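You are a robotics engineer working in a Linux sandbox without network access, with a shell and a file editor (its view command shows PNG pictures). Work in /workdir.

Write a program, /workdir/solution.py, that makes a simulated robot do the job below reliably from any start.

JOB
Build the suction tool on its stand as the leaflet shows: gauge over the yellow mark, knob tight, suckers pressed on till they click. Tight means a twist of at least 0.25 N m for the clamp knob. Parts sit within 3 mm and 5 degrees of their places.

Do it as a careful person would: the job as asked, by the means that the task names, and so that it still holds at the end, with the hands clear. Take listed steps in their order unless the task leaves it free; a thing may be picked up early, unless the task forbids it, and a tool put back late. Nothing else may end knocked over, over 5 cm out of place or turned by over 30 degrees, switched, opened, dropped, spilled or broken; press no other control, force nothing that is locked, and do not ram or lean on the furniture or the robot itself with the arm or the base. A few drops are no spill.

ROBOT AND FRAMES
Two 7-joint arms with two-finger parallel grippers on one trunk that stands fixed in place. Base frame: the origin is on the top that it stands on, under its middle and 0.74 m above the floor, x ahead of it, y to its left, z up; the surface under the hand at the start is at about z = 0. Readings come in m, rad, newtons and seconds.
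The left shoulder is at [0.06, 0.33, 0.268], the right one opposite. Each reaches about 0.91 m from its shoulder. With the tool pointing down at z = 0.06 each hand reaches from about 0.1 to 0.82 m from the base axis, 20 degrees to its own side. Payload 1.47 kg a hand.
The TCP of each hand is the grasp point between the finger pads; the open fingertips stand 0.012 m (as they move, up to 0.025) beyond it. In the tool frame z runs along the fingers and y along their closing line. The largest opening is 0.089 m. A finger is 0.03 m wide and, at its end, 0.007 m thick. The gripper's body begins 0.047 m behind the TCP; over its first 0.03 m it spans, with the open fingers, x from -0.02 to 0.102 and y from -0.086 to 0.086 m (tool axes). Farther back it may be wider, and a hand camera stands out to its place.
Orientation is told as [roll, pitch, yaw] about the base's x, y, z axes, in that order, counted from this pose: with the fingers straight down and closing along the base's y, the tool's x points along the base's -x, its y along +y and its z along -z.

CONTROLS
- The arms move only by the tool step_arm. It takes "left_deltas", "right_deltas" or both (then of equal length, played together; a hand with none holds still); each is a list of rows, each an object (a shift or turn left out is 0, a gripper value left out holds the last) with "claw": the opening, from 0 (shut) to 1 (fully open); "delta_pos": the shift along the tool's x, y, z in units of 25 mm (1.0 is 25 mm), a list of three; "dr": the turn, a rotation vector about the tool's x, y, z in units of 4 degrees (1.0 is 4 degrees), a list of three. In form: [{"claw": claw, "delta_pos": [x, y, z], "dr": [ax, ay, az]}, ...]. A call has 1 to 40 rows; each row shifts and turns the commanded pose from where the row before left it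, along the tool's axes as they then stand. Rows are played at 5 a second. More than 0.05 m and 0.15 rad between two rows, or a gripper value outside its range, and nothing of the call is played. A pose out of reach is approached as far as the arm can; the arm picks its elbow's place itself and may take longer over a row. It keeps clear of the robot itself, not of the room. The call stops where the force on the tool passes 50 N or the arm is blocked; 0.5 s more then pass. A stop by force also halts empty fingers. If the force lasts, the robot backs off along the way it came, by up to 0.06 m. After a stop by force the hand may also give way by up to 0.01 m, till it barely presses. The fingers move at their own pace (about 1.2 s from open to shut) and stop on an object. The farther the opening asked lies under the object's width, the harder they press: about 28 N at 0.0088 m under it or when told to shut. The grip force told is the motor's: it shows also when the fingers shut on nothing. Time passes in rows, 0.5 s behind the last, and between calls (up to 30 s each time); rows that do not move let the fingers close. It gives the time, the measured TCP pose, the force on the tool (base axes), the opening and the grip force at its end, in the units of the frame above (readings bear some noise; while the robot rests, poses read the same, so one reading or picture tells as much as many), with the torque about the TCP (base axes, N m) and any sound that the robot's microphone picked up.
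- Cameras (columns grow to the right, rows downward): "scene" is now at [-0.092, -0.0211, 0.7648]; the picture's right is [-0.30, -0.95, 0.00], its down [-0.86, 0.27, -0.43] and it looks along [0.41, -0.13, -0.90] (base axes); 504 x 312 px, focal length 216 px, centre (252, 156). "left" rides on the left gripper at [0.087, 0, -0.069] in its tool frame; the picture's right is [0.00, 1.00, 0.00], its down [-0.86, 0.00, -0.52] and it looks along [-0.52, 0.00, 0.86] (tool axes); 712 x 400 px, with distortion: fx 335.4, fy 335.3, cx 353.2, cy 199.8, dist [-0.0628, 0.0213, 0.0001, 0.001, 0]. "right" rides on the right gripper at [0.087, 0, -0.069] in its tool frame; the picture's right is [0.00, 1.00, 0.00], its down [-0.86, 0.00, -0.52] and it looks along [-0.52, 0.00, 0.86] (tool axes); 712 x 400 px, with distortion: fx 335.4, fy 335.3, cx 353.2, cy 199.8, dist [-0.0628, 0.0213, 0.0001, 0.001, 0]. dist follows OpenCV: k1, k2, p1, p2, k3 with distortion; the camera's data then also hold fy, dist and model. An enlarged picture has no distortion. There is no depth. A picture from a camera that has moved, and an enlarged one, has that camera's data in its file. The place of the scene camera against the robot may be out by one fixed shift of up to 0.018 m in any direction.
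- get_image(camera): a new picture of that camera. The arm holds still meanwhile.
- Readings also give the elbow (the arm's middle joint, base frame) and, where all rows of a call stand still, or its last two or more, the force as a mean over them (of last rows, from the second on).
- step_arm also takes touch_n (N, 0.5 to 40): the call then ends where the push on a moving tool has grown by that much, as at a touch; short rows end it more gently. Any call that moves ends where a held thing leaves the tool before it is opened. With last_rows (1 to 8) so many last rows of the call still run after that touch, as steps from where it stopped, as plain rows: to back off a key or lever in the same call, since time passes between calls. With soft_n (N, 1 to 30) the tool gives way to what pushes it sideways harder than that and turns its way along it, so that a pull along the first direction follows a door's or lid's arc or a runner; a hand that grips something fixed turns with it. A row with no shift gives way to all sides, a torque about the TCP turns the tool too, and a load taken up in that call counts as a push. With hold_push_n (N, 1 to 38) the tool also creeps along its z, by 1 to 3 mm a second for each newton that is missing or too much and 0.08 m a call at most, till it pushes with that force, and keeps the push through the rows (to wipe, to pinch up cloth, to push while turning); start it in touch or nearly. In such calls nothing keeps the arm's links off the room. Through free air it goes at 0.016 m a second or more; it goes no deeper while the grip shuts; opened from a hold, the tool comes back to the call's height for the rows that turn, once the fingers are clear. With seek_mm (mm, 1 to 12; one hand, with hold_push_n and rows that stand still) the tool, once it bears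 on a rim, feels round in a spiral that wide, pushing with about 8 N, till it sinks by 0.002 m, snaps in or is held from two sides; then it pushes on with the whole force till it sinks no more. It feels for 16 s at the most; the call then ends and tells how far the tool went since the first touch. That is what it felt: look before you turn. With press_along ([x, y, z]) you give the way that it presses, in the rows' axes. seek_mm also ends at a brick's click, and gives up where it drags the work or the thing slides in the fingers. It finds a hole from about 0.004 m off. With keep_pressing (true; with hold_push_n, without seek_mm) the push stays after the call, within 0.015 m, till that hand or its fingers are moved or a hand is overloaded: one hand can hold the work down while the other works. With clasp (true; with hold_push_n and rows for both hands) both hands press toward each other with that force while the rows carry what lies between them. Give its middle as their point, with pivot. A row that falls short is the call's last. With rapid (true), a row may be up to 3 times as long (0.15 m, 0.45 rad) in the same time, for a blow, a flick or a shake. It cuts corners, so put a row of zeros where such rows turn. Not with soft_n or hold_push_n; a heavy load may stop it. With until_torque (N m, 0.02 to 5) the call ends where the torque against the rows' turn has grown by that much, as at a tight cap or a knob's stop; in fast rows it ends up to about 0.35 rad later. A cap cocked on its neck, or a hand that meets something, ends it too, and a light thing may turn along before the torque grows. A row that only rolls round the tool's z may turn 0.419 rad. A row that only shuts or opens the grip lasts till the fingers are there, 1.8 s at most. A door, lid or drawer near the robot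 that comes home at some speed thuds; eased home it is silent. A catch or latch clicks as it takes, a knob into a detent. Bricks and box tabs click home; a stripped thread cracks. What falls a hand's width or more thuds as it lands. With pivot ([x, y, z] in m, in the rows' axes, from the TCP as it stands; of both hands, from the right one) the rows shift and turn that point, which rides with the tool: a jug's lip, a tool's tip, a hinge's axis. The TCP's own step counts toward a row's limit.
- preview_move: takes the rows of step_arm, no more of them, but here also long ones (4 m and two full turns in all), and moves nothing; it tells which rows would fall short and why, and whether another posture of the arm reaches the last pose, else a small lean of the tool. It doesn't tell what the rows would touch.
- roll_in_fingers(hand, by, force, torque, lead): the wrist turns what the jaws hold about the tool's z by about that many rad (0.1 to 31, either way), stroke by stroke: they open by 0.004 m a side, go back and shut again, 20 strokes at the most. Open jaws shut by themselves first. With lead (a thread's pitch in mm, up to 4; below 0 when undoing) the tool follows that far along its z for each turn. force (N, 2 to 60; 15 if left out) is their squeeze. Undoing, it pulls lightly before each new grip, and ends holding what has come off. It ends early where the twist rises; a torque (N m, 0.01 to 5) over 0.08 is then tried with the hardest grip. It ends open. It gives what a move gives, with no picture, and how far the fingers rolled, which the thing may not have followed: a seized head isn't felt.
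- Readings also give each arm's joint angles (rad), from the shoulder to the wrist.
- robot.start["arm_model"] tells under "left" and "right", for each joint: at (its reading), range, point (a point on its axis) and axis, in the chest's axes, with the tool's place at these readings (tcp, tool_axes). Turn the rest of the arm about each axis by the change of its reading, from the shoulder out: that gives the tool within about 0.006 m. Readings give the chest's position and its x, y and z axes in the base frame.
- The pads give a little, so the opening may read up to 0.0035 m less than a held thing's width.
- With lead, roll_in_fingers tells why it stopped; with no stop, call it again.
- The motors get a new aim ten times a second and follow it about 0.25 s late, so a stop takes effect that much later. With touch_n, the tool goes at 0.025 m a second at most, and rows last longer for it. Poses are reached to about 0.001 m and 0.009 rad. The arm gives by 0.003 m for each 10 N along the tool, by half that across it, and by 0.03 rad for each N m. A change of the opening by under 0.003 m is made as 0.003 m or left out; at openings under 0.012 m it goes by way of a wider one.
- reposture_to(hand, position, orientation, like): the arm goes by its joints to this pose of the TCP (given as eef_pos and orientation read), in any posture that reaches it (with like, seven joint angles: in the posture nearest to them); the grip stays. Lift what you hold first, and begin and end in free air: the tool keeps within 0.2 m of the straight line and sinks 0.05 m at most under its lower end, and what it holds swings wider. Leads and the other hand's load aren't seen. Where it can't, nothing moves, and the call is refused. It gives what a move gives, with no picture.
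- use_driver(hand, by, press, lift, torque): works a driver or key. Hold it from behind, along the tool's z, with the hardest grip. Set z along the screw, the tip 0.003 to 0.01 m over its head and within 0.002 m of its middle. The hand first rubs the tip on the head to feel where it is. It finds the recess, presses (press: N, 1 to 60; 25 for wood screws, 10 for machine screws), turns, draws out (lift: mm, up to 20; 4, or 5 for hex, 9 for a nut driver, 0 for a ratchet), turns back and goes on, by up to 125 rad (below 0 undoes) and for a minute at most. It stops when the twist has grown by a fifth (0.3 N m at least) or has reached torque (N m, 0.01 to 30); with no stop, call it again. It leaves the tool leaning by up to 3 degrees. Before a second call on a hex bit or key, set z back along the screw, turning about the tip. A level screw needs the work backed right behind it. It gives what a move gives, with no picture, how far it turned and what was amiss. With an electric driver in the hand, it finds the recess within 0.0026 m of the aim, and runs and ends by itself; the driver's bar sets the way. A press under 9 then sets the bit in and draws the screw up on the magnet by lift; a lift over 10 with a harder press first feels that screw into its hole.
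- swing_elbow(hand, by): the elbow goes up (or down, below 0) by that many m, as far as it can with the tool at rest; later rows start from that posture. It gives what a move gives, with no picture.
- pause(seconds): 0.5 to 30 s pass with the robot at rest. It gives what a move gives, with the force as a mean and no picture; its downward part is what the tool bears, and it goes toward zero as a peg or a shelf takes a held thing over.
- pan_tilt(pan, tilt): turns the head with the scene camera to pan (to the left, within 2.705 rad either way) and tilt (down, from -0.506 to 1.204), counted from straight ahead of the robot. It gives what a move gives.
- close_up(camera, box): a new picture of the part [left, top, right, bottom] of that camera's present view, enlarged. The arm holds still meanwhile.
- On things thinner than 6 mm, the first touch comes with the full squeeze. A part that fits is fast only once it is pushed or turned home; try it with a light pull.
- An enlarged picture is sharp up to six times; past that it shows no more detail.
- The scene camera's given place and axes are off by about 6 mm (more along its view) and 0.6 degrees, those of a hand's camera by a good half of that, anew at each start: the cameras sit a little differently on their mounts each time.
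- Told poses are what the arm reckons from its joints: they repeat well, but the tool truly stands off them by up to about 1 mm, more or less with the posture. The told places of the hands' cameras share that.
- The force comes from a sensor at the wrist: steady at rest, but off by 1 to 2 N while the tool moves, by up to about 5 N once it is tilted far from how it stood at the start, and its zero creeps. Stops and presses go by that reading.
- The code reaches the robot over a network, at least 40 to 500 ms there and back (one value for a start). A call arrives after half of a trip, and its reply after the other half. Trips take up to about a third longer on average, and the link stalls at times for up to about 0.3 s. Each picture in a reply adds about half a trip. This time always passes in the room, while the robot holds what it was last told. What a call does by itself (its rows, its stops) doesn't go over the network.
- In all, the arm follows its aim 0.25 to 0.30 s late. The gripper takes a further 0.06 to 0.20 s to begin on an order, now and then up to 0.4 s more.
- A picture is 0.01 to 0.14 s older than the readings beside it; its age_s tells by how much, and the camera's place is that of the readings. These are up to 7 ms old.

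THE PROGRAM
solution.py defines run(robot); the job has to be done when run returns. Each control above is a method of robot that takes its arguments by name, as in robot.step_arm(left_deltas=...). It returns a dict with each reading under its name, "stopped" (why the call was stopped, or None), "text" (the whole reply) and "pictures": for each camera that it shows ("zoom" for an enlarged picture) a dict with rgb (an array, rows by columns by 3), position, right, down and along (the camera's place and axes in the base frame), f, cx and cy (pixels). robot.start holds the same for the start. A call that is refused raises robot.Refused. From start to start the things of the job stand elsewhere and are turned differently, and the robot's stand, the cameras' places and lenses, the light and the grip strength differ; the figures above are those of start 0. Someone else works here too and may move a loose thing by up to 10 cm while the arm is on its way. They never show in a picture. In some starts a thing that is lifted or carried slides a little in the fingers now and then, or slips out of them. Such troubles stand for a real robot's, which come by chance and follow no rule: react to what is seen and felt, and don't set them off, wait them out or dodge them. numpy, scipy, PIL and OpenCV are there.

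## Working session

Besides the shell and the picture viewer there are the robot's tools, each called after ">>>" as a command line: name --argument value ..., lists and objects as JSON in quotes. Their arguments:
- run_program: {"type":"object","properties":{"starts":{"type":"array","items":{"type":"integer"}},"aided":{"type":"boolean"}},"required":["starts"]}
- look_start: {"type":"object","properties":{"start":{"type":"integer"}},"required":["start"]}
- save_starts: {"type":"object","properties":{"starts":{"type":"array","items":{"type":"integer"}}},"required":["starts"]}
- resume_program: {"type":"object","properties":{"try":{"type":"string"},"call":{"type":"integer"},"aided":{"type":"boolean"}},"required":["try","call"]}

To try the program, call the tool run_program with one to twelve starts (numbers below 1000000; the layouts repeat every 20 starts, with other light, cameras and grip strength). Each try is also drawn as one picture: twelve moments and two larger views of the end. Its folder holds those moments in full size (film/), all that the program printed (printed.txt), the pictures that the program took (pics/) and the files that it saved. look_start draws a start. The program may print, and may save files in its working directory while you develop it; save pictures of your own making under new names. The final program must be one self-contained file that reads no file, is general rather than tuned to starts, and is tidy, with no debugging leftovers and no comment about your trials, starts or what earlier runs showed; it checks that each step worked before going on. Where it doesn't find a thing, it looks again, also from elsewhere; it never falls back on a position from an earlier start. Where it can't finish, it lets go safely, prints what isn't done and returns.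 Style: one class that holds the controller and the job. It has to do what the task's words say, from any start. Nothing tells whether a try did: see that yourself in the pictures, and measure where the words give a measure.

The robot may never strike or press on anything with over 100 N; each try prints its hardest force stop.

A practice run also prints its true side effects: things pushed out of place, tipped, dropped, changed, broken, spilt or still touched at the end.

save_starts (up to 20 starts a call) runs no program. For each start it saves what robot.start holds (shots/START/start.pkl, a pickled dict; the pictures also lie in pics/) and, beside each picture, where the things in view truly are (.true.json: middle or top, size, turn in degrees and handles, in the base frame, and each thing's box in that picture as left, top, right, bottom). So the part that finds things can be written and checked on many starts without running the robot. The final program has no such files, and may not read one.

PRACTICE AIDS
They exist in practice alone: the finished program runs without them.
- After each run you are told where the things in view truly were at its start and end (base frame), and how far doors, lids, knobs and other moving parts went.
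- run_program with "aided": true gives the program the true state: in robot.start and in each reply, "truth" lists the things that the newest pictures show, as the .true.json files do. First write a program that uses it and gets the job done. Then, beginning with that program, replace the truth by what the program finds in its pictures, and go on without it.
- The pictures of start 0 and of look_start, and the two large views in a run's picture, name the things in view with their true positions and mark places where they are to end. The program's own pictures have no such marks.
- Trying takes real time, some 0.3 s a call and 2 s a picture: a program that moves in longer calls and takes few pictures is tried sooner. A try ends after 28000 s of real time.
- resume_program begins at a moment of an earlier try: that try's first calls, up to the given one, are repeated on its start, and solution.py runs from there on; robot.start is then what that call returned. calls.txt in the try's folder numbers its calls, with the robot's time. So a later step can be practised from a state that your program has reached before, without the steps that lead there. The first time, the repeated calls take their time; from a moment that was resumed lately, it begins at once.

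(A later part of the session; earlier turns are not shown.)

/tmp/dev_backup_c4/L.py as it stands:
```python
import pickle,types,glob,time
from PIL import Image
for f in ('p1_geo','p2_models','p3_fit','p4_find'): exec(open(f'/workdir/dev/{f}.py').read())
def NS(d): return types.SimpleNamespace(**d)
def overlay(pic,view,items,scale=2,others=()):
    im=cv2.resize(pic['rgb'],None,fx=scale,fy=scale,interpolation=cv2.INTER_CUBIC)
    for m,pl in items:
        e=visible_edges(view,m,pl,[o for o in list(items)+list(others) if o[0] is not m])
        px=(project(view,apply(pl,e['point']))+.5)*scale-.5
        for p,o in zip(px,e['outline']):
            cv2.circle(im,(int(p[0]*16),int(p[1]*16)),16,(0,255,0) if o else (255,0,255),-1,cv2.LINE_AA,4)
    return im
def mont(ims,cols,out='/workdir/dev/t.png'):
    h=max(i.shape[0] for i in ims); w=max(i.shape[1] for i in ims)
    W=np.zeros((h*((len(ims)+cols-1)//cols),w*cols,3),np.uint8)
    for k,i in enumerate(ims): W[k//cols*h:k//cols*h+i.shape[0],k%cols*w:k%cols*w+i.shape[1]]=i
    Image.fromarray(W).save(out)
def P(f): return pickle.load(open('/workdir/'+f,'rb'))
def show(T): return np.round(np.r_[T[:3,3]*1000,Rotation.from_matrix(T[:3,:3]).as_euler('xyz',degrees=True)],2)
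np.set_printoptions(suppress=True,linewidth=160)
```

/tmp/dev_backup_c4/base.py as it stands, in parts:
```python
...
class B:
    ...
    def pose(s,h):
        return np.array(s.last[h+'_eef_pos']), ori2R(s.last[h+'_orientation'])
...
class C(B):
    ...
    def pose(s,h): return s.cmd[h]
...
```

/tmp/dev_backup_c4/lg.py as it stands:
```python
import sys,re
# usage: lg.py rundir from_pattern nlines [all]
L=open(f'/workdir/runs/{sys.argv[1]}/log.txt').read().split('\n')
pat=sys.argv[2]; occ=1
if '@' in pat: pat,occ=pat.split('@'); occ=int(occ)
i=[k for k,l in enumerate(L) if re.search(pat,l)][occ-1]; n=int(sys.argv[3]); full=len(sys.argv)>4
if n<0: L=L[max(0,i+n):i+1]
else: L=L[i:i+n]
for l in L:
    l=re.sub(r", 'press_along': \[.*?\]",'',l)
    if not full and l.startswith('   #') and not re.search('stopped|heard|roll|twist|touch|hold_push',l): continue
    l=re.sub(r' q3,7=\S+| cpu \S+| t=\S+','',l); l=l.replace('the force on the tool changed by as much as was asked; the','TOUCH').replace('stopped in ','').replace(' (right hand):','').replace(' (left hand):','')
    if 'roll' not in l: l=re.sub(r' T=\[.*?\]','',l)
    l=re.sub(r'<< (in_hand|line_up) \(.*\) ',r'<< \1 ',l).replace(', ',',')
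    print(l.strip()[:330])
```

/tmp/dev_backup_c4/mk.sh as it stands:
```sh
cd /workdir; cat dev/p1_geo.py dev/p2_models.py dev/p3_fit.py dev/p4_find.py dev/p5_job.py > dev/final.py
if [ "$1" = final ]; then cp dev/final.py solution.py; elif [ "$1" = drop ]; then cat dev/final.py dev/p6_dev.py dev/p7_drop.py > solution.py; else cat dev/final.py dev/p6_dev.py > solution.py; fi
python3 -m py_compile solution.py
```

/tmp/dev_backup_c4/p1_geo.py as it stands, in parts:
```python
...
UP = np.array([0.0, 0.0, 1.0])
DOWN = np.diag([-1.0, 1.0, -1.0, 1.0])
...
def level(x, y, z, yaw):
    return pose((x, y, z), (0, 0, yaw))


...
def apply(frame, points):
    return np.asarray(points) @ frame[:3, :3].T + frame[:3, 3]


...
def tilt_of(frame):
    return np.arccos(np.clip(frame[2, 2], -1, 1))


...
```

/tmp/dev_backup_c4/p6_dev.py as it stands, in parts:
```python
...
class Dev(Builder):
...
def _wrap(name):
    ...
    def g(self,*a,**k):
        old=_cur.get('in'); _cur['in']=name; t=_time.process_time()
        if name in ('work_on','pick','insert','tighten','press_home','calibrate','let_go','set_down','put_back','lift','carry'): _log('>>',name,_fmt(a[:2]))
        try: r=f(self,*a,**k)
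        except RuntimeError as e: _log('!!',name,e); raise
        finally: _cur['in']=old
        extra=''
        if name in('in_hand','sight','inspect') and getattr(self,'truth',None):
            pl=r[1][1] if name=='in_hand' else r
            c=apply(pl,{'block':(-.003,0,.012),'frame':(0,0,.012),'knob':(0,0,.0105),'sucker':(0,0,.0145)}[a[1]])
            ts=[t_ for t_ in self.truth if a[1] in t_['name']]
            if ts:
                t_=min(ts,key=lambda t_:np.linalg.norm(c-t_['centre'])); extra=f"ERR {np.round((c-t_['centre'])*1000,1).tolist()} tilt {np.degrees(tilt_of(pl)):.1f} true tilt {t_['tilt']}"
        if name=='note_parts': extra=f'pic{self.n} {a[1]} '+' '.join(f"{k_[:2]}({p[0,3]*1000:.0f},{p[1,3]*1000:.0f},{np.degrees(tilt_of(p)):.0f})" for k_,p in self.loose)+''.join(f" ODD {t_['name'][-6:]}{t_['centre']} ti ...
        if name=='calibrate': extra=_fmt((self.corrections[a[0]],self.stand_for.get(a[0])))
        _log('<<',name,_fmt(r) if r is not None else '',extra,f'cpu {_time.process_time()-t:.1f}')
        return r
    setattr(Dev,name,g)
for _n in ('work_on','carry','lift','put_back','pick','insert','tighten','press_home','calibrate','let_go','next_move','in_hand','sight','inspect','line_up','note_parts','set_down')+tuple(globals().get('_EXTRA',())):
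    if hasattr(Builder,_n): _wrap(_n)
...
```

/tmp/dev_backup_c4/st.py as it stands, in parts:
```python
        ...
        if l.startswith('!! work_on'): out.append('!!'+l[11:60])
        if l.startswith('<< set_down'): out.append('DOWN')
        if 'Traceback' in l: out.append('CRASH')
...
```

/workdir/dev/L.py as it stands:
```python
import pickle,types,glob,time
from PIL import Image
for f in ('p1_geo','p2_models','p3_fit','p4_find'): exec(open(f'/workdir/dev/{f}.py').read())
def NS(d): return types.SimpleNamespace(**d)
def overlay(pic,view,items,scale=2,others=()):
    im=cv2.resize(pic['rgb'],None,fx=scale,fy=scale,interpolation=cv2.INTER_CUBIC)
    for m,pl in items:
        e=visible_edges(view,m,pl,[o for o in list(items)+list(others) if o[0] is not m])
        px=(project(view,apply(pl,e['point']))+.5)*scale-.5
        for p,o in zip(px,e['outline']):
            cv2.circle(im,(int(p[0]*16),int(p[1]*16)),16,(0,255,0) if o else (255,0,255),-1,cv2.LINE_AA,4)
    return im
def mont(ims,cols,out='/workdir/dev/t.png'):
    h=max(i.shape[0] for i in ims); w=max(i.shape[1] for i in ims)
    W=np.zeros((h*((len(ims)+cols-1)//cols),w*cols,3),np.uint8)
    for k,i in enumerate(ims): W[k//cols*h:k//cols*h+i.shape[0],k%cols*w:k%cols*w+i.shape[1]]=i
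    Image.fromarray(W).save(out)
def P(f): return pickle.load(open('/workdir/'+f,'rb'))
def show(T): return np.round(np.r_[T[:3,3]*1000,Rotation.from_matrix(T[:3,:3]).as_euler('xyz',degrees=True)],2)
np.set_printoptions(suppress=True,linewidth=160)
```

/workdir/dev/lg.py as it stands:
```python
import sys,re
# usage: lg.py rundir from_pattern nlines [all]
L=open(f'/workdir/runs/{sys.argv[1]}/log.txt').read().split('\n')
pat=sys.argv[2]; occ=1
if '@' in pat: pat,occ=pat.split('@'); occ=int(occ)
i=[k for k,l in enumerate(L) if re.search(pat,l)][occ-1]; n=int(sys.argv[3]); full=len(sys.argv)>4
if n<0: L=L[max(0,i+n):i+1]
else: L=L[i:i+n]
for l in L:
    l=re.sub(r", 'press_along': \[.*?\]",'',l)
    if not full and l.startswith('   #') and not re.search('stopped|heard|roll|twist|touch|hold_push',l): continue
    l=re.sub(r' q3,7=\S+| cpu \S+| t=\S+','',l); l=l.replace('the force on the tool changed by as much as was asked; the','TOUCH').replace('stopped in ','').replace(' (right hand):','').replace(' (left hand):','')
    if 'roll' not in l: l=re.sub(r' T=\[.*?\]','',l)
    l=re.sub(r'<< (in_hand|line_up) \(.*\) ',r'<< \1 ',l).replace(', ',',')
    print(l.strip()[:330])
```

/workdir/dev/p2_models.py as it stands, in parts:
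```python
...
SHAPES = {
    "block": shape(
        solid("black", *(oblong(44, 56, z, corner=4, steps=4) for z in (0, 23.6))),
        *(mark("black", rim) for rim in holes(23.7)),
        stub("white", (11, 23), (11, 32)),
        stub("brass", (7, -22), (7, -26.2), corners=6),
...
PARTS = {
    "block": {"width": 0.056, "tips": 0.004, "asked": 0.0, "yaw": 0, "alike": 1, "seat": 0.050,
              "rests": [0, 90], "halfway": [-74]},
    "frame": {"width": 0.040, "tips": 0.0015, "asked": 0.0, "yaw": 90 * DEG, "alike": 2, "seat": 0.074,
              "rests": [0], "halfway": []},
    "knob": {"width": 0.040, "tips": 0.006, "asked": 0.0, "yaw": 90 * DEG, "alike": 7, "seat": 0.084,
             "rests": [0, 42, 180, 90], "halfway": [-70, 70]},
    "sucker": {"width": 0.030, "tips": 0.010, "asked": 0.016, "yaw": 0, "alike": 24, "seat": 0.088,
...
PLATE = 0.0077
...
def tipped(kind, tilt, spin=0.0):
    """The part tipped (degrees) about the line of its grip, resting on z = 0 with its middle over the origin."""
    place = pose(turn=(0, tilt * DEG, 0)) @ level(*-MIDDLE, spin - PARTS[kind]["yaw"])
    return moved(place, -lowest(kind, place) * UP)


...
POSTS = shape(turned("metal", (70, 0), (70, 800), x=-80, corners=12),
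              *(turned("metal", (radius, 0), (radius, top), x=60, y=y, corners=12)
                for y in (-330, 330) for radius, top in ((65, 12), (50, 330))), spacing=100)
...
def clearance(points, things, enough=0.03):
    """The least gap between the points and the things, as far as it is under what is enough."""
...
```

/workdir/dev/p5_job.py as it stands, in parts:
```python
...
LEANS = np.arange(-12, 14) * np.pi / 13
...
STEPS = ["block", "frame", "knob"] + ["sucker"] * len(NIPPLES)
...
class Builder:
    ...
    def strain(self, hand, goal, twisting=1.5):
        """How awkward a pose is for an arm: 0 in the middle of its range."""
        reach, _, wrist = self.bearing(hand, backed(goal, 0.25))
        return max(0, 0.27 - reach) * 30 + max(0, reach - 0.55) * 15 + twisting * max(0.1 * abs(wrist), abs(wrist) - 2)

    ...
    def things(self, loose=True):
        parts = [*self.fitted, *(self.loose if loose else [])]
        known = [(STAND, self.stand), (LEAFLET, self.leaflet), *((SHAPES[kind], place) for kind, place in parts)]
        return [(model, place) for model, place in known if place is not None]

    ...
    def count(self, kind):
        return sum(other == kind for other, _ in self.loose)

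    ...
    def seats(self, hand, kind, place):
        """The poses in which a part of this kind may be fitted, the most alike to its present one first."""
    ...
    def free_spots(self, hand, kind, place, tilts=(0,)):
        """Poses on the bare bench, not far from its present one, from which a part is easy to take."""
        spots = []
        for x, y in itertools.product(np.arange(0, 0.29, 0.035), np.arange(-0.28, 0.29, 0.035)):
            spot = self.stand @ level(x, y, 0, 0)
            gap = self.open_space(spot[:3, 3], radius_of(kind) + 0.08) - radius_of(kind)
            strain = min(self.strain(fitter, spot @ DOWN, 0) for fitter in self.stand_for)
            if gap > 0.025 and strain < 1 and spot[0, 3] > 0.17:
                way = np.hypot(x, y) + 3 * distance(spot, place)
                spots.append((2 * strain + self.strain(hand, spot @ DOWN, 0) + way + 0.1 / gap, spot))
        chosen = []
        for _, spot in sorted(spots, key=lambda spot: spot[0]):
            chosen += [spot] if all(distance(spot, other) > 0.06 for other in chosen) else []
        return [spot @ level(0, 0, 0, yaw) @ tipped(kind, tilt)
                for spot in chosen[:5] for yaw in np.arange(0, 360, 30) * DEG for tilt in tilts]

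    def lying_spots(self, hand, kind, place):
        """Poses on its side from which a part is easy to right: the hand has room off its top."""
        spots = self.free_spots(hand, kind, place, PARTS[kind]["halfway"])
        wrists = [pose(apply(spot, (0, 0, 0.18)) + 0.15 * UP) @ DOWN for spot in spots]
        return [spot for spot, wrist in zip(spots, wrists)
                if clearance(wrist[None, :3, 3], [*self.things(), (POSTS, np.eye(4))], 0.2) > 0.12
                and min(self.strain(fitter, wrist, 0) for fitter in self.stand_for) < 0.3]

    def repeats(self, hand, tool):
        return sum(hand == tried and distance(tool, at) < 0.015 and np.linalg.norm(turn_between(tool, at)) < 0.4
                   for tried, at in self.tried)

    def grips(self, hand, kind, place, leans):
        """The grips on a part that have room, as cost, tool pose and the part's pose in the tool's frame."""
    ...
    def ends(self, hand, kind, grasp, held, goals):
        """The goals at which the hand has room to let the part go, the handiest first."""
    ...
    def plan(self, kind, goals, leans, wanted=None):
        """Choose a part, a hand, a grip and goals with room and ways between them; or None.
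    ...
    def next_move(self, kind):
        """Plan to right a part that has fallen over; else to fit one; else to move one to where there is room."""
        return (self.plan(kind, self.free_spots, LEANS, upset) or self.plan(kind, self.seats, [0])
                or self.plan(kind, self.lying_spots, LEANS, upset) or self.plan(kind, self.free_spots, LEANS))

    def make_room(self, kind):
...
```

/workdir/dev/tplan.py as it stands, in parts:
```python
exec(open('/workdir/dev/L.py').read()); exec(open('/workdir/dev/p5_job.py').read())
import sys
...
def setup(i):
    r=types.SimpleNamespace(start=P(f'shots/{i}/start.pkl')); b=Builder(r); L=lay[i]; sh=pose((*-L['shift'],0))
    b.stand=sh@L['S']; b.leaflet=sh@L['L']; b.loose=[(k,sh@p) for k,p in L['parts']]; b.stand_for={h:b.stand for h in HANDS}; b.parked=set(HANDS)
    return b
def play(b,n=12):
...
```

```bash
cd /workdir && cat > dev/tlying.py <<'E'
exec(open('/workdir/dev/tplan.py').read())
rng=np.random.default_rng(int(sys.argv[1]))
for k in range(int(sys.argv[2])):
    i=rng.integers(20); b=setup(i)
    kind=['sucker','sucker','sucker','knob','block'][k%5]
    n=STEPS.index(kind)+(3 if kind=='sucker' else 0)
    for kd in STEPS[:n]: b.fitted.append((kd,b.seats('left',kd,level(*rng.uniform(-1,1,2),0,0))[0]))
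    b.loose=[(kd,p) for kd,p in b.loose if kd in STEPS[n:] and kd!=kind]
    tilt=PARTS[kind]['rests'][1 if k%5 in(0,1,4) else 2 if k%5==3 else 0]
    R=float(sys.argv[3])
    while True:
        x,y=rng.uniform(-R,R,2); z=PLATE if max(abs(x),abs(y))<.048 else 0
        p=b.stand@level(x,y,z+1e-4,rng.uniform(0,6.28))@tipped(kind,tilt,np.pi/2*(kind=='block'))
        if p[0,3]>.08 and clearance(apply(p,SHAPES[kind]['point']),[*b.things(),(POSTS,np.eye(4))])>0: break
    b.loose.append((kind,p)); t=time.time()
    print(i,kind,tilt,(np.array([x,y,z])*1000).round(),'|'.join(play(b,1 if kind=='block' else 4)),round(time.time()-t),flush=True)
E
(timeout 550 python3 dev/tlying.py 1 15 0.08 > /tmp/a.txt 2>&1 & timeout 550 python3 dev/tlying.py 2 15 0.05 > /tmp/b.txt 2>&1; wait); cat /tmp/a.txt /tmp/b.txt
```

```text
9 sucker 84 [ 46. -31.   8.] PUSH l lean50 [-21. -77.] z39 4s|MOVE l lean13>13 L12 low0 z3|MOVE r lean56>28 L26 low6 z5|sr L38 low9 z14 16
10 sucker 84 [-54.  75.   0.] PUSH l lean35 [ 35. -20.] z40 3s|PUSH r lean35 [ 28. -28.] z40 2s|MOVE r lean15>15 L30 low0 z3|MOVE r lean56>28 ? 16
5 sucker 0 [29. 46.  8.] MOVE r lean55>55 L18 low0 z3|sr L35 low19 z12 7
2 knob 180 [-36. -79.   0.] PUSH l lean35 [-35.  20.] z40 3s|PUSH r lean50 [-69.  40.] z39 1s|PUSH r lean0 [-69. -40.] z28 1s|PUSH l lean0 [-10.  39.] z28 1s 31
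5 block 90 [ 43. -46.   8.] PUSH r lean35 [-52.  30.] z76 2s 3
14 sucker 84 [-41. -39.   8.] PUSH l lean35 [-69.  40.] z40 2s|MOVE l lean41>41 L19 low0 z2|MOVE l lean29>55 L12 low0 z3|sl L38 low8 z12 8
17 sucker 84 [12. 75.  0.] MOVE r lean41>41 L20 low0 z2|MOVE r lean56>28 L12 low0 z3|sr L41 low25 z12 5
5 sucker 0 [-33.  43.   8.] MOVE r lean55>55 L19 low0 z3|sr L35 low19 z12 5
18 knob 180 [-18.  76.   0.] PUSH r lean50 [ 16. -58.] z39 3s|PUSH r lean35 [60.  0.] z40 1s|PUSH r lean0 [40.  0.] z28 1s|PUSH r lean0 [-40.   0.] z28 1s 27
2 block 90 [78. 41.  0.] PUSH l lean35 [ 21. -77.] z40 1s 2
17 sucker 84 [-31.  80.   0.] MOVE r lean56>28 L16 low0 z3|sr L44 low9 z14 3
12 sucker 84 [-40. -68.   0.] PUSH l lean35 [-60.   0.] z40 4s|PUSH r lean35 [-69.  40.] z40 4s|MOVE l lean29>55 L42 low0 z3|sl L43 low15 z14 19
7 sucker 0 [ 35. -36.   8.] MOVE l lean55>55 L16 low0 z3|sl L43 low13 z14 13
10 knob 180 [ 70. -76.   0.] PUSH l lean35 [-80.   0.] z40 2s|PUSH l lean0 [ 21. -77.] z28 1s|PUSH l lean0 [ 16. -58.] z28 1s|PUSH l lean0 [-40.  69.] z28 1s 22
12 block 90 [-38. -34.   8.] PUSH r lean35 [80.  0.] z40 10s 10
16 sucker 84 [47. 18.  8.] PUSH r lean60 [ 77. -21.] z37 9s|PUSH r lean60 [ 77. -21.] z37 4s|MOVE r lean29>55 L18 low0 z3|sr L42 low26 z12 23
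5 sucker 84 [38. 18.  8.] FAIL 16s 17
11 sucker 0 [-28. -40.   8.] PUSH l lean60 [58. 16.] z37 6s|MOVE l lean14>14 L30 low0 z3|sr L44 low9 z14 21
```

```bash
cd /workdir && cat > /tmp/k.py <<'E'
exec(open('/workdir/dev/tplan.py').read())
b=setup(1); b.loose=[]
for tilt in (180,42,90):
  for spin in (0,.2,.45):
    p=b.stand@level(.12,-.15,0,1.)@tipped('knob',tilt,spin)
    G=list(b.grips('right','knob',p,LEANS)); print(tilt,spin,len(G),sorted({round(np.degrees(tilt_of(g@DOWN))) for c,g,h in G}))
    for nm in ('free_spots','lying_spots'):
        goals=getattr(b,nm)('right','knob',p); print('  ',nm,len(goals),sum(bool(b.ends('right','knob',g,h,goals)) for c,g,h in G))
E
python3 /tmp/k.py
```

```text
180 0 96 [0, 14, 28, 42, 55]
   free_spots 60 0
   lying_spots 68 0
180 0.2 92 [0, 14, 28, 42, 55]
   free_spots 60 0
   lying_spots 68 0
180 0.45 96 [0, 14, 28, 42, 55]
   free_spots 60 0
   lying_spots 68 0
42 0 41 [0, 13, 14, 17, 20, 23, 27, 28, 30, 34, 41, 42, 47, 55, 56, 59]
   free_spots 60 29
   lying_spots 68 29
42 0.2 53 [8, 9, 16, 17, 25, 26, 29, 30, 32, 42, 43, 53, 54, 56]
   free_spots 60 39
   lying_spots 68 37
42 0.45 41 [0, 13, 14, 17, 20, 23, 27, 28, 30, 34, 41, 42, 46, 55, 56, 59]
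   free_spots 60 29
   lying_spots 68 29
90 0 35 [7, 21, 27, 33, 35, 42, 48, 53]
   free_spots 60 5
   lying_spots 64 30
90 0.2 26 [13, 16, 24, 25, 36, 37, 49, 50]
   free_spots 60 4
   lying_spots 64 24
90 0.45 35 [7, 21, 27, 33, 35, 42, 48, 53]
   free_spots 60 5
   lying_spots 64 30
```

```bash
cd /workdir && sed -i 's/"halfway": \[-70, 70\]/"halfway": [-84, 84]/' dev/p2_models.py && python3 /tmp/k.py | head -3 && cat > /tmp/k2.py <<'E'
exec(open('/workdir/dev/tplan.py').read())
rng=np.random.default_rng(0)
for k in range(12):
    i=rng.integers(20); b=setup(i); kind=['block','knob'][k%2]
    n=STEPS.index(kind)
    for kd in STEPS[:n]: b.fitted.append((kd,b.seats('left',kd,level(*rng.uniform(-1,1,2),0,0))[0]))
    b.loose=[(kd,p) for kd,p in b.loose if kd in STEPS[n:] and kd!=kind]
    while True:
        x,y=rng.uniform(-.15,.15,2)
        p=b.stand@level(x,y,1e-4,rng.uniform(0,6.28))@tipped(kind,180)
        if p[0,3]>.08 and clearance(apply(p,SHAPES[kind]['point']),[*b.things(),(POSTS,np.eye(4))])>0: break
    b.loose.append((kind,p)); t=time.time()
    print(i,kind,(np.array([x,y])*1000).round(),'|'.join(play(b,3)),round(time.time()-t),flush=True)
E
timeout 500 python3 /tmp/k2.py
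```

```text
180 0 96 [0, 14, 28, 42, 55]
   free_spots 60 0
   lying_spots 48 19
17 block [ -69. -138.] PUSH r lean0 [10. 39.] z28 0s|PUSH l lean0 [-69.  40.] z36 0s|PUSH r lean0 [-40.  69.] z28 1s 4
12 knob [ 13. 131.] MOVE r lean42>54 L38 low0 z4|MOVE r lean56>28 L12 low0 z2|kr L54 low39 z11 7
13 block [ 107. -140.] MOVE r lean55>51 L36 low6 z5|MOVE r lean46>28 L8 low0 z4|br L51 low34 z12 3
0 knob [ -23. -142.] MOVE l lean42>54 L12 low0 z2|MOVE l lean56>28 L8 low0 z2|kl L44 low23 z12 4
0 block [149. 144.] PUSH l lean20 [-20. -35.] z32 1s|PUSH r lean35 [-39.  10.] z32 1s|PUSH l lean50 [40.  0.] z31 1s 5
13 knob [ -4. 117.] MOVE r lean42>54 L31 low6 z5|MOVE r lean56>28 L6 low0 z2|kr L49 low31 z12 5
10 block [ 113. -132.] PUSH l lean0 [ 21. -77.] z28 1s|PUSH l lean0 [ 21. -77.] z28 1s|PUSH l lean0 [-40.  69.] z28 1s 7
7 knob [ -40. -118.] MOVE r lean42>54 L16 low0 z2|MOVE l lean56>28 L12 low0 z2|kr L38 low14 z12 5
15 block [ 130. -116.] PUSH l lean0 [-10.  39.] z28 1s|PUSH r lean0 [-10. -39.] z28 1s|PUSH r lean0 [10. 39.] z28 1s 6
18 knob [144. 137.] MOVE r lean55>41 ?|MOVE r lean42>42 L9 low0 z3|kr L49 low34 z11 34
10 block [-80.  91.] PUSH r lean0 [ 10. -39.] z36 0s|PUSH r lean20 [-39. -10.] z40 1s|PUSH r lean0 [40.  0.] z36 1s 5
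19 knob [77.  4.] MOVE r lean55>41 ?|MOVE r lean56>28 L8 low0 z2|kr L54 low39 z11 11
```

```bash
cd /workdir && python3 - <<'E'
def sub(f,a,b,n=1):
    s=open(f).read(); assert s.count(a)>=1,(f,a); assert n!=1 or s.count(a)==1,(f,a,s.count(a)); open(f,'w').write(s.replace(a,b))
j='dev/p5_job.py'; m='dev/p2_models.py'
sub(m,'"halfway": [-74]}','"halfway": [-74, 90]}')
s=open(j).read()
a=s.index('    def lying_spots(self'); b=s.index('    def repeats(self')
s=s[:a]+'''    def roomy(self, spots, side):
        """Those of the poses that leave a leaning hand room on this side of the part."""
        wrists = [pose(apply(spot, 0.18 * np.array(side)) + 0.15 * UP) @ DOWN for spot in spots]
        return [spot for spot, wrist in zip(spots, wrists)
                if clearance(wrist[None, :3, 3], [*self.things(), (POSTS, np.eye(4))], 0.2) > 0.12
                and min(self.strain(fitter, wrist, 0) for fitter in self.stand_for) < 0.3]

    def lying_spots(self, hand, kind, place):
        """Poses on its side from which a part is easy to right."""
        return self.roomy(self.free_spots(hand, kind, place, PARTS[kind]["halfway"]), (0, 0, 1))

    def turning_spots(self, hand, kind, place):
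        """Poses upside down from which a part is easy to lay on its side."""
        return self.roomy(self.free_spots(hand, kind, place, [180]), (-1, 0, 0))

'''+s[b:]
open(j,'w').write(s)
sub(j,'''                or self.plan(kind, self.lying_spots, LEANS, upset) or self.plan(kind, self.free_spots, LEANS))''',
'''                or self.plan(kind, self.lying_spots, LEANS, upset) or self.plan(kind, self.free_spots, LEANS)
                or self.plan(kind, self.turning_spots, LEANS, upset))''')
E
sed -i "s/kind=\['block','knob'\]\[k%2\]/kind='block'/; s/play(b,3)/play(b,4)/" /tmp/k2.py; timeout 500 python3 /tmp/k2.py
```

```text
17 block [ -69. -138.] PUSH r lean0 [10. 39.] z28 0s|MOVE r lean55>35 ?|MOVE r lean48>42 L10 low0 z3|br L56 low39 z12 13
12 block [ 94. 124.] MOVE r lean55>51 L28 low6 z6|MOVE r lean46>28 L10 low0 z4|br L56 low39 z12|fr L51 low30 z12 5
19 block [ 13. 131.] MOVE r lean42>48 ?|MOVE r lean48>42 L16 low0 z3|br L29 low11 z12|fr L36 low15 z12 6
14 block [130. -43.] MOVE r lean42>48 L44 low6 z6|MOVE r lean48>42 L10 low0 z3|br L48 low30 z12|fl L40 low19 z12 2
5 block [117. -82.] MOVE l lean42>48 L15 low0 z4|MOVE r lean48>42 L43 low37 z5|bl L29 low11 z12|fl L41 low18 z12 6
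6 block [ -49. -105.] PUSH l lean20 [-39. -10.] z32 1s|MOVE l lean42>48 L57 low7 z14|MOVE l lean7>7 L2 low0 z1|MOVE l lean7>7 L2 low0 z1 29
17 block [ -81. -134.] FAIL 2s 3
15 block [133. -40.] MOVE l lean55>51 L15 low6 z5|MOVE r lean46>28 L10 low0 z4|br L28 low10 z12|fr L57 low30 z11 2
10 block [128. -18.] MOVE l lean0>0 L9 low0 z2|MOVE r lean42>48 L34 low0 z4|MOVE r lean48>42 L7 low0 z3|br L59 low40 z12 4
12 block [ 86. -26.] MOVE l lean42>48 L40 low7 z8|MOVE r lean48>42 L9 low0 z3|br L28 low9 z12|fr L51 low30 z12 7
14 block [109. 144.] MOVE r lean55>51 L21 low6 z5|MOVE r lean46>28 L10 low0 z4|br L48 low30 z12|fl L40 low19 z12 2
14 block [97. -6.] MOVE r lean42>48 L33 low6 z5|MOVE r lean48>42 L10 low0 z3|br L48 low30 z12|fl L40 low19 z12 3
```

```bash
cd /workdir && python3 - <<'E'
def sub(f,a,b,n=1):
    s=open(f).read(); assert s.count(a)>=1,(f,a); assert n!=1 or s.count(a)==1,(f,a,s.count(a)); open(f,'w').write(s.replace(a,b))
j='dev/p5_job.py'
sub(j,'if gap > 0.025 and strain < 1 and spot[0, 3] > 0.17:','if gap > 0.025 and strain < 1 and spot[0, 3] > 0.17 and np.hypot(*(spot - place)[:2, 3]) > 0.04:')
d='dev/p6_dev.py'
sub(d,"'set_down','put_back','lift','carry'):","'set_down','push','lift','carry'):")
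sub(d,"'lift','put_back','pick'","'lift','push','plan_push','pick'")
sub('dev/st.py',"        if l.startswith('<< set_down')","        if l.startswith('<< push'): out.append('\\n  PUSH')\n        if l.startswith('DROPPED'): out.append('{'+l[11:].split(']')[0][1:]+' t'+l.split()[-1]+'}')\n        if l.startswith('<< set_down')")
E
sh dev/mk.sh drop
```

```text
(no output)
```

>>> run_program --starts '[1,4,9,12]' --aided true

```text
start 1: the program ran to its end; ended at 2052 s after 837 calls; force stops 0; side effects: none; picture: runs/027_start1/film.png
truly, at the start (base frame, m): ejector block middle [0.217, -0.048, 0.012], turned -73.0 degrees; suction frame middle [0.12, 0.143, 0.012], turned -48.0 degrees; clamp knob middle [0.434, -0.191, 0.011], turned -152.0 degrees; bellows sucker middle [0.24, -0.132, 0.015], turned -44.0 degrees; bellows sucker middle [0.488, -0.137, 0.015], turned -150.0 degrees; bellows sucker middle [0.21, -0.183, 0.015], turned 172.0 degrees; bellows sucker middle [0.514, -0.247, 0.015], turned 10.0 degrees; leaflet middle [0.5, 0.064, 0.133], turned -40.0 degrees
truly, at the end (base frame, m): ejector block middle [0.35, -0.075, 0.062], turned -46.0 degrees; suction frame middle [0.347, -0.077, 0.086], turned -45.0 degrees; clamp knob middle [0.347, -0.078, 0.095], turned -98.0 degrees; bellows sucker middle [0.281, -0.06, 0.103], turned -66.0 degrees; bellows sucker middle [0.367, -0.112, 0.099], turned 48.0 degrees; bellows sucker middle [0.412, -0.095, 0.103], turned 43.0 degrees; bellows sucker middle [0.364, -0.143, 0.103], turned -26.0 degrees
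Setback: dev drop.
Setback: the block is not where it was seen.
Setback: the frame is not where it was seen.
Setback: dev drop.
Setback: dev drop.
Setback: the sucker is not where it was seen.
Setback: dev drop.
Setback: the sucker is not where it was seen.
Setback: the sucker is not where it was seen.
Setback: the sucker is not where it was seen.
Setback: the sucker is not where it was seen.
Setback: the sucker is not where it was seen.
Setback: the sucker is not where it was seen.
Setback: dev drop.
Setback: the sucker is not where it was seen.
Setback: dev drop.
Setback: the sucker is not where it was seen.
Setback: dev drop.
Setback: no hand can get at the sucker as it seems to lie.
Setback: no hand can get at the sucker as it seems to lie.
Setback: no hand can get at the sucker as it seems to lie.
Setback: no hand can get at the sucker as it seems to lie.
Setback: no hand can get at the sucker as it seems to lie.
Setback: no hand can get at the sucker as it seems to lie.
Setback: no hand can get at the sucker as it seems to lie.
Giving up: the sucker could not be fitted. Not fitted: sucker.

start 4: the program ran to its end; ended at 2427 s after 847 calls; force stops 0; side effects: none; picture: runs/027_start4/film.png
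truly, at the start (base frame, m): ejector block middle [0.18, 0.001, 0.012], turned -79.0 degrees; suction frame middle [0.272, 0.079, 0.012], turned -40.0 degrees; clamp knob middle [0.395, -0.178, 0.011], turned -176.0 degrees; bellows sucker middle [0.584, -0.278, 0.015], turned 127.0 degrees; bellows sucker middle [0.468, -0.216, 0.015], turned -47.0 degrees; bellows sucker middle [0.616, -0.176, 0.015], turned 43.0 degrees; bellows sucker middle [0.243, -0.187, 0.015], turned -22.0 degrees; leaflet middle [0.506, 0.082, 0.133], turned -45.0 degrees
truly, at the end (base frame, m): ejector block middle [0.349, -0.075, 0.062], turned -45.0 degrees; suction frame middle [0.347, -0.078, 0.086], turned -45.0 degrees; clamp knob middle [0.346, -0.078, 0.094], turned -154.0 degrees; bellows sucker middle [0.281, -0.06, 0.103], turned 170.0 degrees; bellows sucker middle [0.365, -0.143, 0.103], turned 149.0 degrees; bellows sucker middle [0.329, -0.012, 0.103], turned 133.0 degrees; bellows sucker middle [0.413, -0.095, 0.103], turned -42.0 degrees
Setback: dev drop.
Setback: dev drop.
Setback: dev drop.
Setback: dev drop.
Setback: there is no clear way for the sucker.
Setback: dev drop.
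Setback: dev drop.
Setback: the part is not between the fingers.
Setback: there is no clear way for the sucker.
Setback: there is no clear way for the sucker.
Setback: the right arm fell short: out of reach.
Setback: there is no clear way for the sucker.
Setback: there is no clear way for the sucker.
Setback: there is no clear way for the sucker.
Setback: the right arm fell short: out of reach.
Setback: there is no clear way for the sucker.
Setback: there is no clear way for the sucker.
Setback: there is no clear way for the sucker.
Setback: dev drop.
The suction tool is built.

start 9: the program ran to its end; ended at 2214 s after 814 calls; force stops 0; side effects: none; picture: runs/027_start9/film.png
truly, at the start (base frame, m): ejector block middle [0.237, -0.125, 0.012], turned 37.0 degrees; suction frame middle [0.118, 0.076, 0.012], turned 125.0 degrees; clamp knob middle [0.261, -0.266, 0.011], turned -7.0 degrees; bellows sucker middle [0.442, -0.182, 0.015], turned 109.0 degrees; bellows sucker middle [0.597, -0.318, 0.015], turned -64.0 degrees; bellows sucker middle [0.425, -0.376, 0.015], turned -83.0 degrees; bellows sucker middle [0.361, -0.268, 0.015], turned -81.0 degrees; leaflet middle [0.512, 0.067, 0.133], turned -42.0 degrees
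truly, at the end (base frame, m): ejector block middle [0.384, -0.11, 0.062], turned -45.0 degrees; suction frame middle [0.382, -0.113, 0.086], turned 136.0 degrees; clamp knob middle [0.382, -0.113, 0.095], turned 33.0 degrees; bellows sucker middle [0.395, -0.146, 0.098], turned 155.0 degrees; bellows sucker middle [0.448, -0.13, 0.103], turned 38.0 degrees; bellows sucker middle [0.401, -0.179, 0.103], turned -53.0 degrees; bellows sucker middle [0.316, -0.097, 0.103], turned 131.0 degrees
Setback: dev drop.
Setback: the block lies upside down.
Setback: the block is not where it was seen.
Setback: the part is not between the fingers.
Setback: dev drop.
Setback: the right arm fell short: out of reach.
Setback: the knob is not where it was seen.
Setback: dev drop.
Setback: dev drop.
Setback: the sucker is not where it was seen.
Setback: the sucker lies too close to something for this grip.
Setback: the part is not between the fingers.
Setback: dev drop.
Setback: dev drop.
Setback: no hand can get at the sucker as it seems to lie.
Setback: no hand can get at the sucker as it seems to lie.
Setback: no hand can get at the sucker as it seems to lie.
Setback: no hand can get at the sucker as it seems to lie.
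Setback: no hand can get at the sucker as it seems to lie.
Setback: no hand can get at the sucker as it seems to lie.
Setback: no hand can get at the sucker as it seems to lie.
Setback: no hand can get at the sucker as it seems to lie.
Setback: no hand can get at the sucker as it seems to lie.
Setback: no hand can get at the sucker as it seems to lie.
Giving up: the sucker could not be fitted. Not fitted: sucker.

start 12: the program ran to its end; ended at 633 s after 210 calls; force stops 0; side effects: none; picture: runs/027_start12/film.png
truly, at the start (base frame, m): ejector block middle [0.195, -0.154, 0.012], turned -129.0 degrees; suction frame middle [0.152, 0.098, 0.012], turned -123.0 degrees; clamp knob middle [0.476, -0.284, 0.011], turned -50.0 degrees; bellows sucker middle [0.594, -0.299, 0.015], turned -140.0 degrees; bellows sucker middle [0.45, -0.169, 0.015], turned -17.0 degrees; bellows sucker middle [0.551, -0.36, 0.015], turned -2.0 degrees; bellows sucker middle [0.365, -0.369, 0.015], turned 0.0 degrees; leaflet middle [0.506, 0.011, 0.133], turned -45.0 degrees
truly, at the end (base frame, m): ejector block middle [-0.065, -0.052, 0.012], turned -142.0 degrees; suction frame middle [0.152, 0.098, 0.012], turned -123.0 degrees; clamp knob middle [0.476, -0.284, 0.011], turned -50.0 degrees; bellows sucker middle [0.594, -0.299, 0.015], turned -140.0 degrees; bellows sucker middle [0.45, -0.169, 0.015], turned -17.0 degrees; bellows sucker middle [0.551, -0.36, 0.015], turned -2.0 degrees; bellows sucker middle [0.365, -0.369, 0.015], turned 0.0 degrees
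Setback: the block is not where it was seen.
Setback: the left arm fell short: out of reach.
Setback: the left arm fell short: out of reach.
Setback: the left arm fell short: out of reach.
Setback: the left arm fell short: out of reach.
Setback: dev drop.
Giving up: no loose block was found. Not fitted: block, frame, knob, sucker, sucker, sucker, sucker.
```

```bash
cd /workdir && python3 dev/st.py 027 | cut -c1-260; python3 dev/lg.py 027_start12 '>> work_on@2' 40 all | cut -c1-220
```

```text
027_start1 
  r-bl <thud> {69.0, -51.0, 18.0 t11} !!dev drop 
  r-bl !!the block is not where it was seen 
  l-bl DOWN 
  l-bl | t75 
  r-fr !!the frame is not where it was seen 
  l-fr DOWN 
  r-fr {-16.0, -112.0, 16.0 t4} !!dev drop 
  r-fr | t106 S100 t100 
  r-kn <thud> {1.0, 94.0, 11.0 t180} !!dev drop 
  r-kn DOWN 
  r-kn DOWN 
  r-kn | t122 R18 R15 R3! 
  l-su !!the sucker is not where it was seen 
  r-su 0212/15.3 {30.0, 56.0, 107.0 t22} !!dev drop 
  r-su 0288/27.7 DOWN 
  l-su !!the sucker is not where it was seen 
  r-su !!the sucker is not where it was seen 
  r-su !!the sucker is not where it was seen 
  r-su !!the sucker is not where it was seen 
  l-su !!the sucker is not where it was seen 
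  r-su 0208/15.5 | t131 S124 t124 P143 <snap> P142 
  l-su !!the sucker is not where it was seen 
  r-su 0212/14.6 {15.0, 91.0, 14.0 t84} !!dev drop 
  l-su !!the sucker is not where it was seen 
  r-su 0212/15.6 | t130 S123 t123 P143 <snap> P142 
  l-su 0212/15.3 <thud> {88.0, -58.0, 14.0 t84} !!dev drop 
  l-su 0212/16.7 DOWN 
  r-su 0208/14.8 DOWN 
  r-su 0208/14.9 | t124 P143 <snap> P142 
  r-su !!the sucker is not where it was seen 
  PUSH 
  PUSH 
  r-su 0208/14.9 DOWN 
  r-su 0212/15.2 {10.0, 39.0, 99.0 t0} !!dev drop !!no hand can get at the sucker as it seems to lie !!no hand can get at the sucker as it seems to lie !!no hand can get at the sucker as it seems to lie !!no hand can get at the sucker as it seems to lie !!no h
027_start4 
  r-bl {39.0, -143.0, 12.0 t0} !!dev drop 
  l-bl | t122 S75 t75~ 
  l-fr {-51.0, -77.0, 18.0 t8} !!dev drop 
  r-fr | t99 
  r-kn {-103.0, 51.0, 11.0 t180} !!dev drop 
  r-kn DOWN 
  r-kn DOWN 
  r-kn DOWN 
  r-kn | t122 R18 R15 R3! 
  r-su 0211/17.3 <thud> {-27.0, 309.0, 15.0 t0} {35.0, 66.0, 16.0 t95} {-121.0, 260.0, 15.0 t0} !!dev drop 
  r-su 0211/15.5 !!there is no clear way for the sucker 
  r-su 0211/15.8 DOWN 
  r-su 0211/16.7 | t132 S125 t125 <snap> P142 
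  l-su 0211/16.4 <thud, thud> {-27.0, 309.0, 15.0 t0} {-121.0, 260.0, 15.0 t0} {89.0, -82.0, 14.0 t84} !!dev drop 
  r-su 0211/15.7 DOWN 
  r-su 0215/16.5 | t125 P143 <snap> P142 
  r-su 0215/16.2 <thud> {63.0, 204.0, 14.0 t84} {-121.0, 260.0, 15.0 t0} !!dev drop 
  r-su 0211/15.7 !!the part is not between the fingers 
  r-su 0215/15.7 !!there is no clear way for the sucker 
  r-su 0211/15.4 !!there is no clear way for the sucker 
  r-su !!the right arm fell short: out of reach 
  r-su 0211/17.2 !!there is no clear way for the sucker 
  r-su 0215/16.3 !!there is no clear way for the sucker 
  r-su 0211/15.9 !!there is no clear way for the sucker 
  r-su !!the right arm fell short: out of reach 
  r-su 0211/16.2 !!there is no clear way for the sucker 
  r-su 0211/16.9 | t130 S123 t123 <snap> P142 
  r-su 0211/16.1 DOWN 
  r-su 0211/16.4 !!there is no clear way for the sucker 
  r-su 0207/18.1 !!there is no clear way for the sucker 
  r-su 0207/15.2 DOWN 
  r-su 0211/17.0 DOWN 
  r-su 0207/16.7 {34.0, -59.0, 104.0 t0} !!dev drop 
  r-su 0289/28.1 | t130 S123 t123 P143 <snap> P142
027_start9 
  l-bl {113.0, -159.0, 12.0 t180} !!dev drop 
  r-bl !!the block lies upside down 
  l-bl DOWN 
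  l-bl !!the block is not where it was seen 
  l-bl | t76 
  r-fr !!the part is not between the fingers 
  l-fr | t106 
  l-kn <thud> !!dev drop 
  r-kn !!the right arm fell short: out of reach 
  l-kn !!the knob is not where it was seen 
  r-kn DOWN 
  r-kn DOWN 
  r-kn | t122 R18 R15 R3! 
  r-su 0216/15.9 {32.0, 66.0, 112.0 t7} !!dev drop <thud> 
  r-su 0216/15.5 | t130 S124 t124 <snap> P141 
  r-su 0216/15.5 {-36.0, 63.0, 107.0 t18} {57.0, 96.0, 14.0 t84} !!dev drop 
  r-su 0296/27.6 DOWN 
  r-su !!the sucker is not where it was seen 
  r-su !!the sucker lies too close to something for this g 
  r-su 0216/15.9 | t124 P142 <snap> P141 
  r-su 0216/17.4 !!the part is not between the fingers 
  r-su 0221/15.5 DOWN 
  r-su 0216/15.9 <thud> {72.0, -200.0, 14.0 t84} !!dev drop 
  r-su 0216/16.2 DOWN 
  l-su 0216/15.1 | t124 <snap> P142 
  r-su 0221/15.0 DOWN 
  r-su 0216/15.2 {13.0, 33.0, 98.0 t94} !!dev drop !!no hand can get at the sucker as it seems to lie !!no hand can get at the sucker as it seems to lie !!no hand can get at the sucker as it seems to lie !!no hand can get at the sucker as it seems to lie !!no 
027_start12 
  l-bl !!the block is not where it was seen 
  l-bl !!the left arm fell short: out of reach 
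  l-bl !!the left arm fell short: out of reach 
  l-bl !!the left arm fell short: out of reach 
  l-bl !!the left arm fell short: out of reach 
  r-bl DOWN 
  r-bl {222.0, -360.0, 12.0 t0} !!dev drop
>> work_on (block)
<< note_parts  pic58 left bl(119,-161,0) kn(478,-285,0) su(366,-372,0) su(556,-362,0) su(599,-301,0) su(452,-170,0) fr(148,100,0)
<< next_move (left,[116.1 -158.5 26.0 180.0 -13.8 -39.9],[-3.1 -0.0 26.1 180.0 13.8 180.0],([173.5 -173.9 0.0 0.0 0.0 105.2]))
>> pick (left,block)
#59 step l n=31  [305.1 195.8 340.2 0.0 0.0 -173.3] F=[-0.1,0.6,-0.3] w=0.0888/0.1
#60 repo l n=0  [249.4 226.2 630.4 -0.1 0.0 151.6] F=[0.1,0.7,-0.2] w=0.0888/0.0
#61 step l n=3  [249.5 226.0 630.2 -0.1 -0.1 151.6] F=[0.0,0.4,-0.3] w=0.0888/0.1
#62 repo l n=0  [305.6 196.1 340.1 0.0 0.0 -163.5] F=[0.2,0.4,0.0] w=0.0888/0.0
#63 step l n=34  [100.7 -145.3 209.0 -0.1 13.7 140.3] F=[0.4,0.1,-0.2] w=0.0888/0.0
!! pick the left arm fell short: out of reach
!! work_on the left arm fell short: out of reach
>> let_go ()
#64 step l n=3  [100.8 -145.4 209.3 -0.1 13.8 140.3] F=[0.4,0.1,-0.2] w=0.0888/0.0
#65 step l n=6  [90.8 -137.7 257.9 -0.1 13.8 140.3] F=[0.2,0.2,-0.2] w=0.0888/0.1
#66 step l n=3  [90.9 -137.7 257.7 -0.1 13.8 140.3] F=[0.3,0.2,0.0] w=0.0888/0.0
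<< let_go
>> work_on (block)
<< note_parts  pic67 left bl(119,-161,0) kn(478,-285,0) su(366,-372,0) su(556,-362,0) su(599,-301,0) su(452,-170,0) fr(148,100,0)
<< next_move (left,[116.5 -158.6 26.0 180.0 13.8 140.1],[3.1 -0.0 26.1 180.0 13.8 -0.0],([173.1 -74.9 0.0 0.0 0.0 -164.8]))
>> pick (left,block)
#68 step l n=27  [306.0 195.7 339.1 0.3 0.0 -161.9] F=[0.3,0.5,-0.2] w=0.0888/0.1
#69 repo l n=0  [249.4 226.2 630.3 0.1 0.2 151.4] F=[0.2,0.6,-0.1] w=0.0888/0.2
#70 step l n=3  [249.5 226.2 630.1 0.1 0.1 151.4] F=[0.4,0.5,-0.2] w=0.0888/0.0
#71 repo l n=0  [305.6 196.1 339.9 0.1 0.0 16.5] F=[0.4,0.6,-0.2] w=0.0888/0.0
#72 step l n=34  [100.9 -145.9 207.5 -0.2 -13.9 -39.8] F=[0.6,0.1,-0.2] w=0.0888/0.0
!! pick the left arm fell short: out of reach
!! work_on the left arm fell short: out of reach
>> let_go ()
#73 step l n=3  [100.7 -145.8 207.4 -0.2 -13.9 -39.8] F=[0.6,-0.1,-0.2] w=0.0888/0.0
#74 step l n=7  [90.8 -137.7 255.5 -0.2 -13.9 -39.8] F=[0.7,0.2,-0.4] w=0.0888/0.1
#75 step l n=3  [90.8 -137.8 255.3 -0.2 -13.9 -39.8] F=[0.7,0.3,-0.4] w=0.0888/0.2
<< let_go
>> work_on (block)
<< note_parts  pic76 left bl(119,-161,0) kn(475,-284,0) su(365,-370,0) su(553,-362,0) su(583,-297,84) su(452,-170,0) fr(148,100,0)
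<< next_move (left,[116.3 -158.4 26.0 180.0 -13.8 -39.9],[-3.1 0.0 26.1 -180.0 13.8 -180.0],([173.5 -173.9 0.0 0.0 0.0 105.2]))
>> pick (left,block)
#77 step l n=27  [306.3 195.5 341.0 -0.2 -0.1 17.7] F=[0.4,0.6,-0.3] w=0.0888/0.0
#78 repo l n=0  [249.3 226.0 629.9 0.2 0.1 151.4] F=[0.4,0.5,0.0] w=0.0888/0.1
#79 step l n=3  [249.5 225.9 629.7 0.2 0.1 151.3] F=[0.4,0.3,-0.2] w=0.0888/0.0
#80 repo l n=0  [305.5 195.9 339.6 0.2 0.0 -163.7] F=[0.6,0.5,-0.5] w=0.0888/0.1
```

```bash
cd /workdir && grep -n -E '^(<< next_move|!! carry|>> carry|<< lift|<< pick|!! pick)' runs/027_start4/log.txt | sed -n 28,75p | cut -c1-200
```

```text
336:<< lift True  cpu 0.0
338:>> carry (right,knob)
348:<< next_move (right,[421.8 -348.2 29.9 180.0 0.0 -2.1],[0.0 0.0 29.9 180.0 0.0 90.0],([346.6 -77.6 84.0 0.0 0.0 -45.1]))  cpu 0.3
366:<< pick [-0.4 0.0 31.0 180.0 0.0 90.0]  cpu 0.9
369:<< lift True  cpu 0.0
370:>> carry (right,knob)
403:<< next_move (right,[472.1 -219.7 34.7 180.0 0.0 15.0],[0.0 0.0 34.7 180.0 0.0 180.0],([364.9 -143.6 88.0 0.0 0.0 -149.9]))  cpu 0.6
419:<< pick [-0.5 0.0 35.8 180.0 0.0 180.0]  cpu 0.5
422:<< lift True  cpu 0.0
438:<< next_move (right,[384.7 -154.8 38.5 -179.1 -54.4 161.0],[0.6 0.1 39.4 -180.0 -41.5 -180.0],([371.1 -250.9 0.0 0.0 0.0 -165.1]))  cpu 0.5
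456:<< pick [1.7 0.1 38.9 -180.0 -41.5 -180.0]  cpu 0.8
459:<< lift True  cpu 0.0
461:>> carry (right,sucker)
462:!! carry there is no clear way for the sucker
473:<< next_move (right,[407.4 -160.8 29.8 180.0 42.5 -17.1],[-9.5 -0.0 32.8 -180.0 41.5 -180.0],([445.3 -226.3 0.0 0.0 0.0 -105.1]))  cpu 0.5
492:<< pick [-9.4 -0.0 32.9 -180.0 41.5 -180.0]  cpu 0.8
495:<< lift True  cpu 0.0
497:>> carry (right,sucker)
507:<< next_move (right,[446.8 -225.4 34.7 180.0 0.0 15.3],[0.0 0.0 34.7 -180.0 0.0 -180.0],([364.9 -143.6 88.0 0.0 0.0 -149.9]))  cpu 0.6
525:<< pick [-0.8 0.0 35.8 -180.0 0.0 -180.0]  cpu 0.5
528:<< lift True  cpu 0.0
529:>> carry (right,sucker)
561:<< next_move (left,[240.9 -189.3 34.7 180.0 0.0 -75.0],[0.0 0.0 34.7 180.0 0.0 180.0],([281.4 -60.3 88.0 0.0 0.0 120.1]))  cpu 0.5
577:<< pick [-0.2 0.0 34.4 180.0 0.0 180.0]  cpu 0.5
580:<< lift True  cpu 0.0
596:<< next_move (right,[215.3 -76.3 30.4 180.0 28.6 154.6],[-14.1 0.0 28.6 -180.0 55.4 -180.0],([420.6 -251.0 0.0 0.0 0.0 -105.1]))  cpu 0.7
616:<< pick [-14.3 0.0 27.6 -180.0 55.4 -180.0]  cpu 0.8
619:<< lift True  cpu 0.0
621:>> carry (right,sucker)
631:<< next_move (right,[421.0 -249.9 34.7 180.0 0.0 0.1],[0.0 0.0 34.7 -180.0 0.0 -180.0],([412.9 -95.5 88.0 0.0 0.0 -149.9]))  cpu 0.6
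651:<< pick [0.9 0.0 35.6 -180.0 0.0 -180.0]  cpu 0.6
654:<< lift True  cpu 0.0
655:>> carry (right,sucker)
691:<< next_move (right,[592.8 -284.2 34.7 180.0 0.0 0.0],[-0.0 0.0 34.7 -180.0 0.0 -180.0],([329.4 -12.2 88.0 0.0 0.0 -134.9]))  cpu 1.1
707:<< pick [0.5 0.0 35.7 -180.0 0.0 -180.0]  cpu 0.5
710:<< lift True  cpu 0.0
725:<< next_move (right,[457.0 -277.0 29.8 180.0 42.5 -43.0],[-9.5 0.0 32.8 -180.0 41.5 -180.0],([494.8 -226.4 0.0 0.0 0.0 -165.1]))  cpu 0.4
744:<< pick [-9.8 0.0 32.1 -180.0 41.5 -180.0]  cpu 0.8
747:<< lift True  cpu 0.0
749:>> carry (right,sucker)
752:!! carry the part is not between the fingers
762:<< next_move (right,[460.0 -232.7 29.8 180.0 -42.5 34.9],[9.5 0.0 32.8 180.0 -41.5 180.0],([420.6 -251.0 0.0 0.0 0.0 -135.1]))  cpu 1.2
781:<< pick [11.2 0.0 31.2 180.0 -41.5 180.0]  cpu 2.7
784:<< lift True  cpu 0.0
786:>> carry (right,sucker)
787:!! carry there is no clear way for the sucker
798:<< next_move (right,[445.3 -244.0 29.8 180.0 -42.5 35.2],[9.5 0.0 32.8 180.0 -41.5 180.0],([420.6 -251.0 0.0 0.0 0.0 -135.1]))  cpu 1.2
818:<< pick [11.0 0.0 31.8 180.0 -41.5 180.0]  cpu 3.1
```

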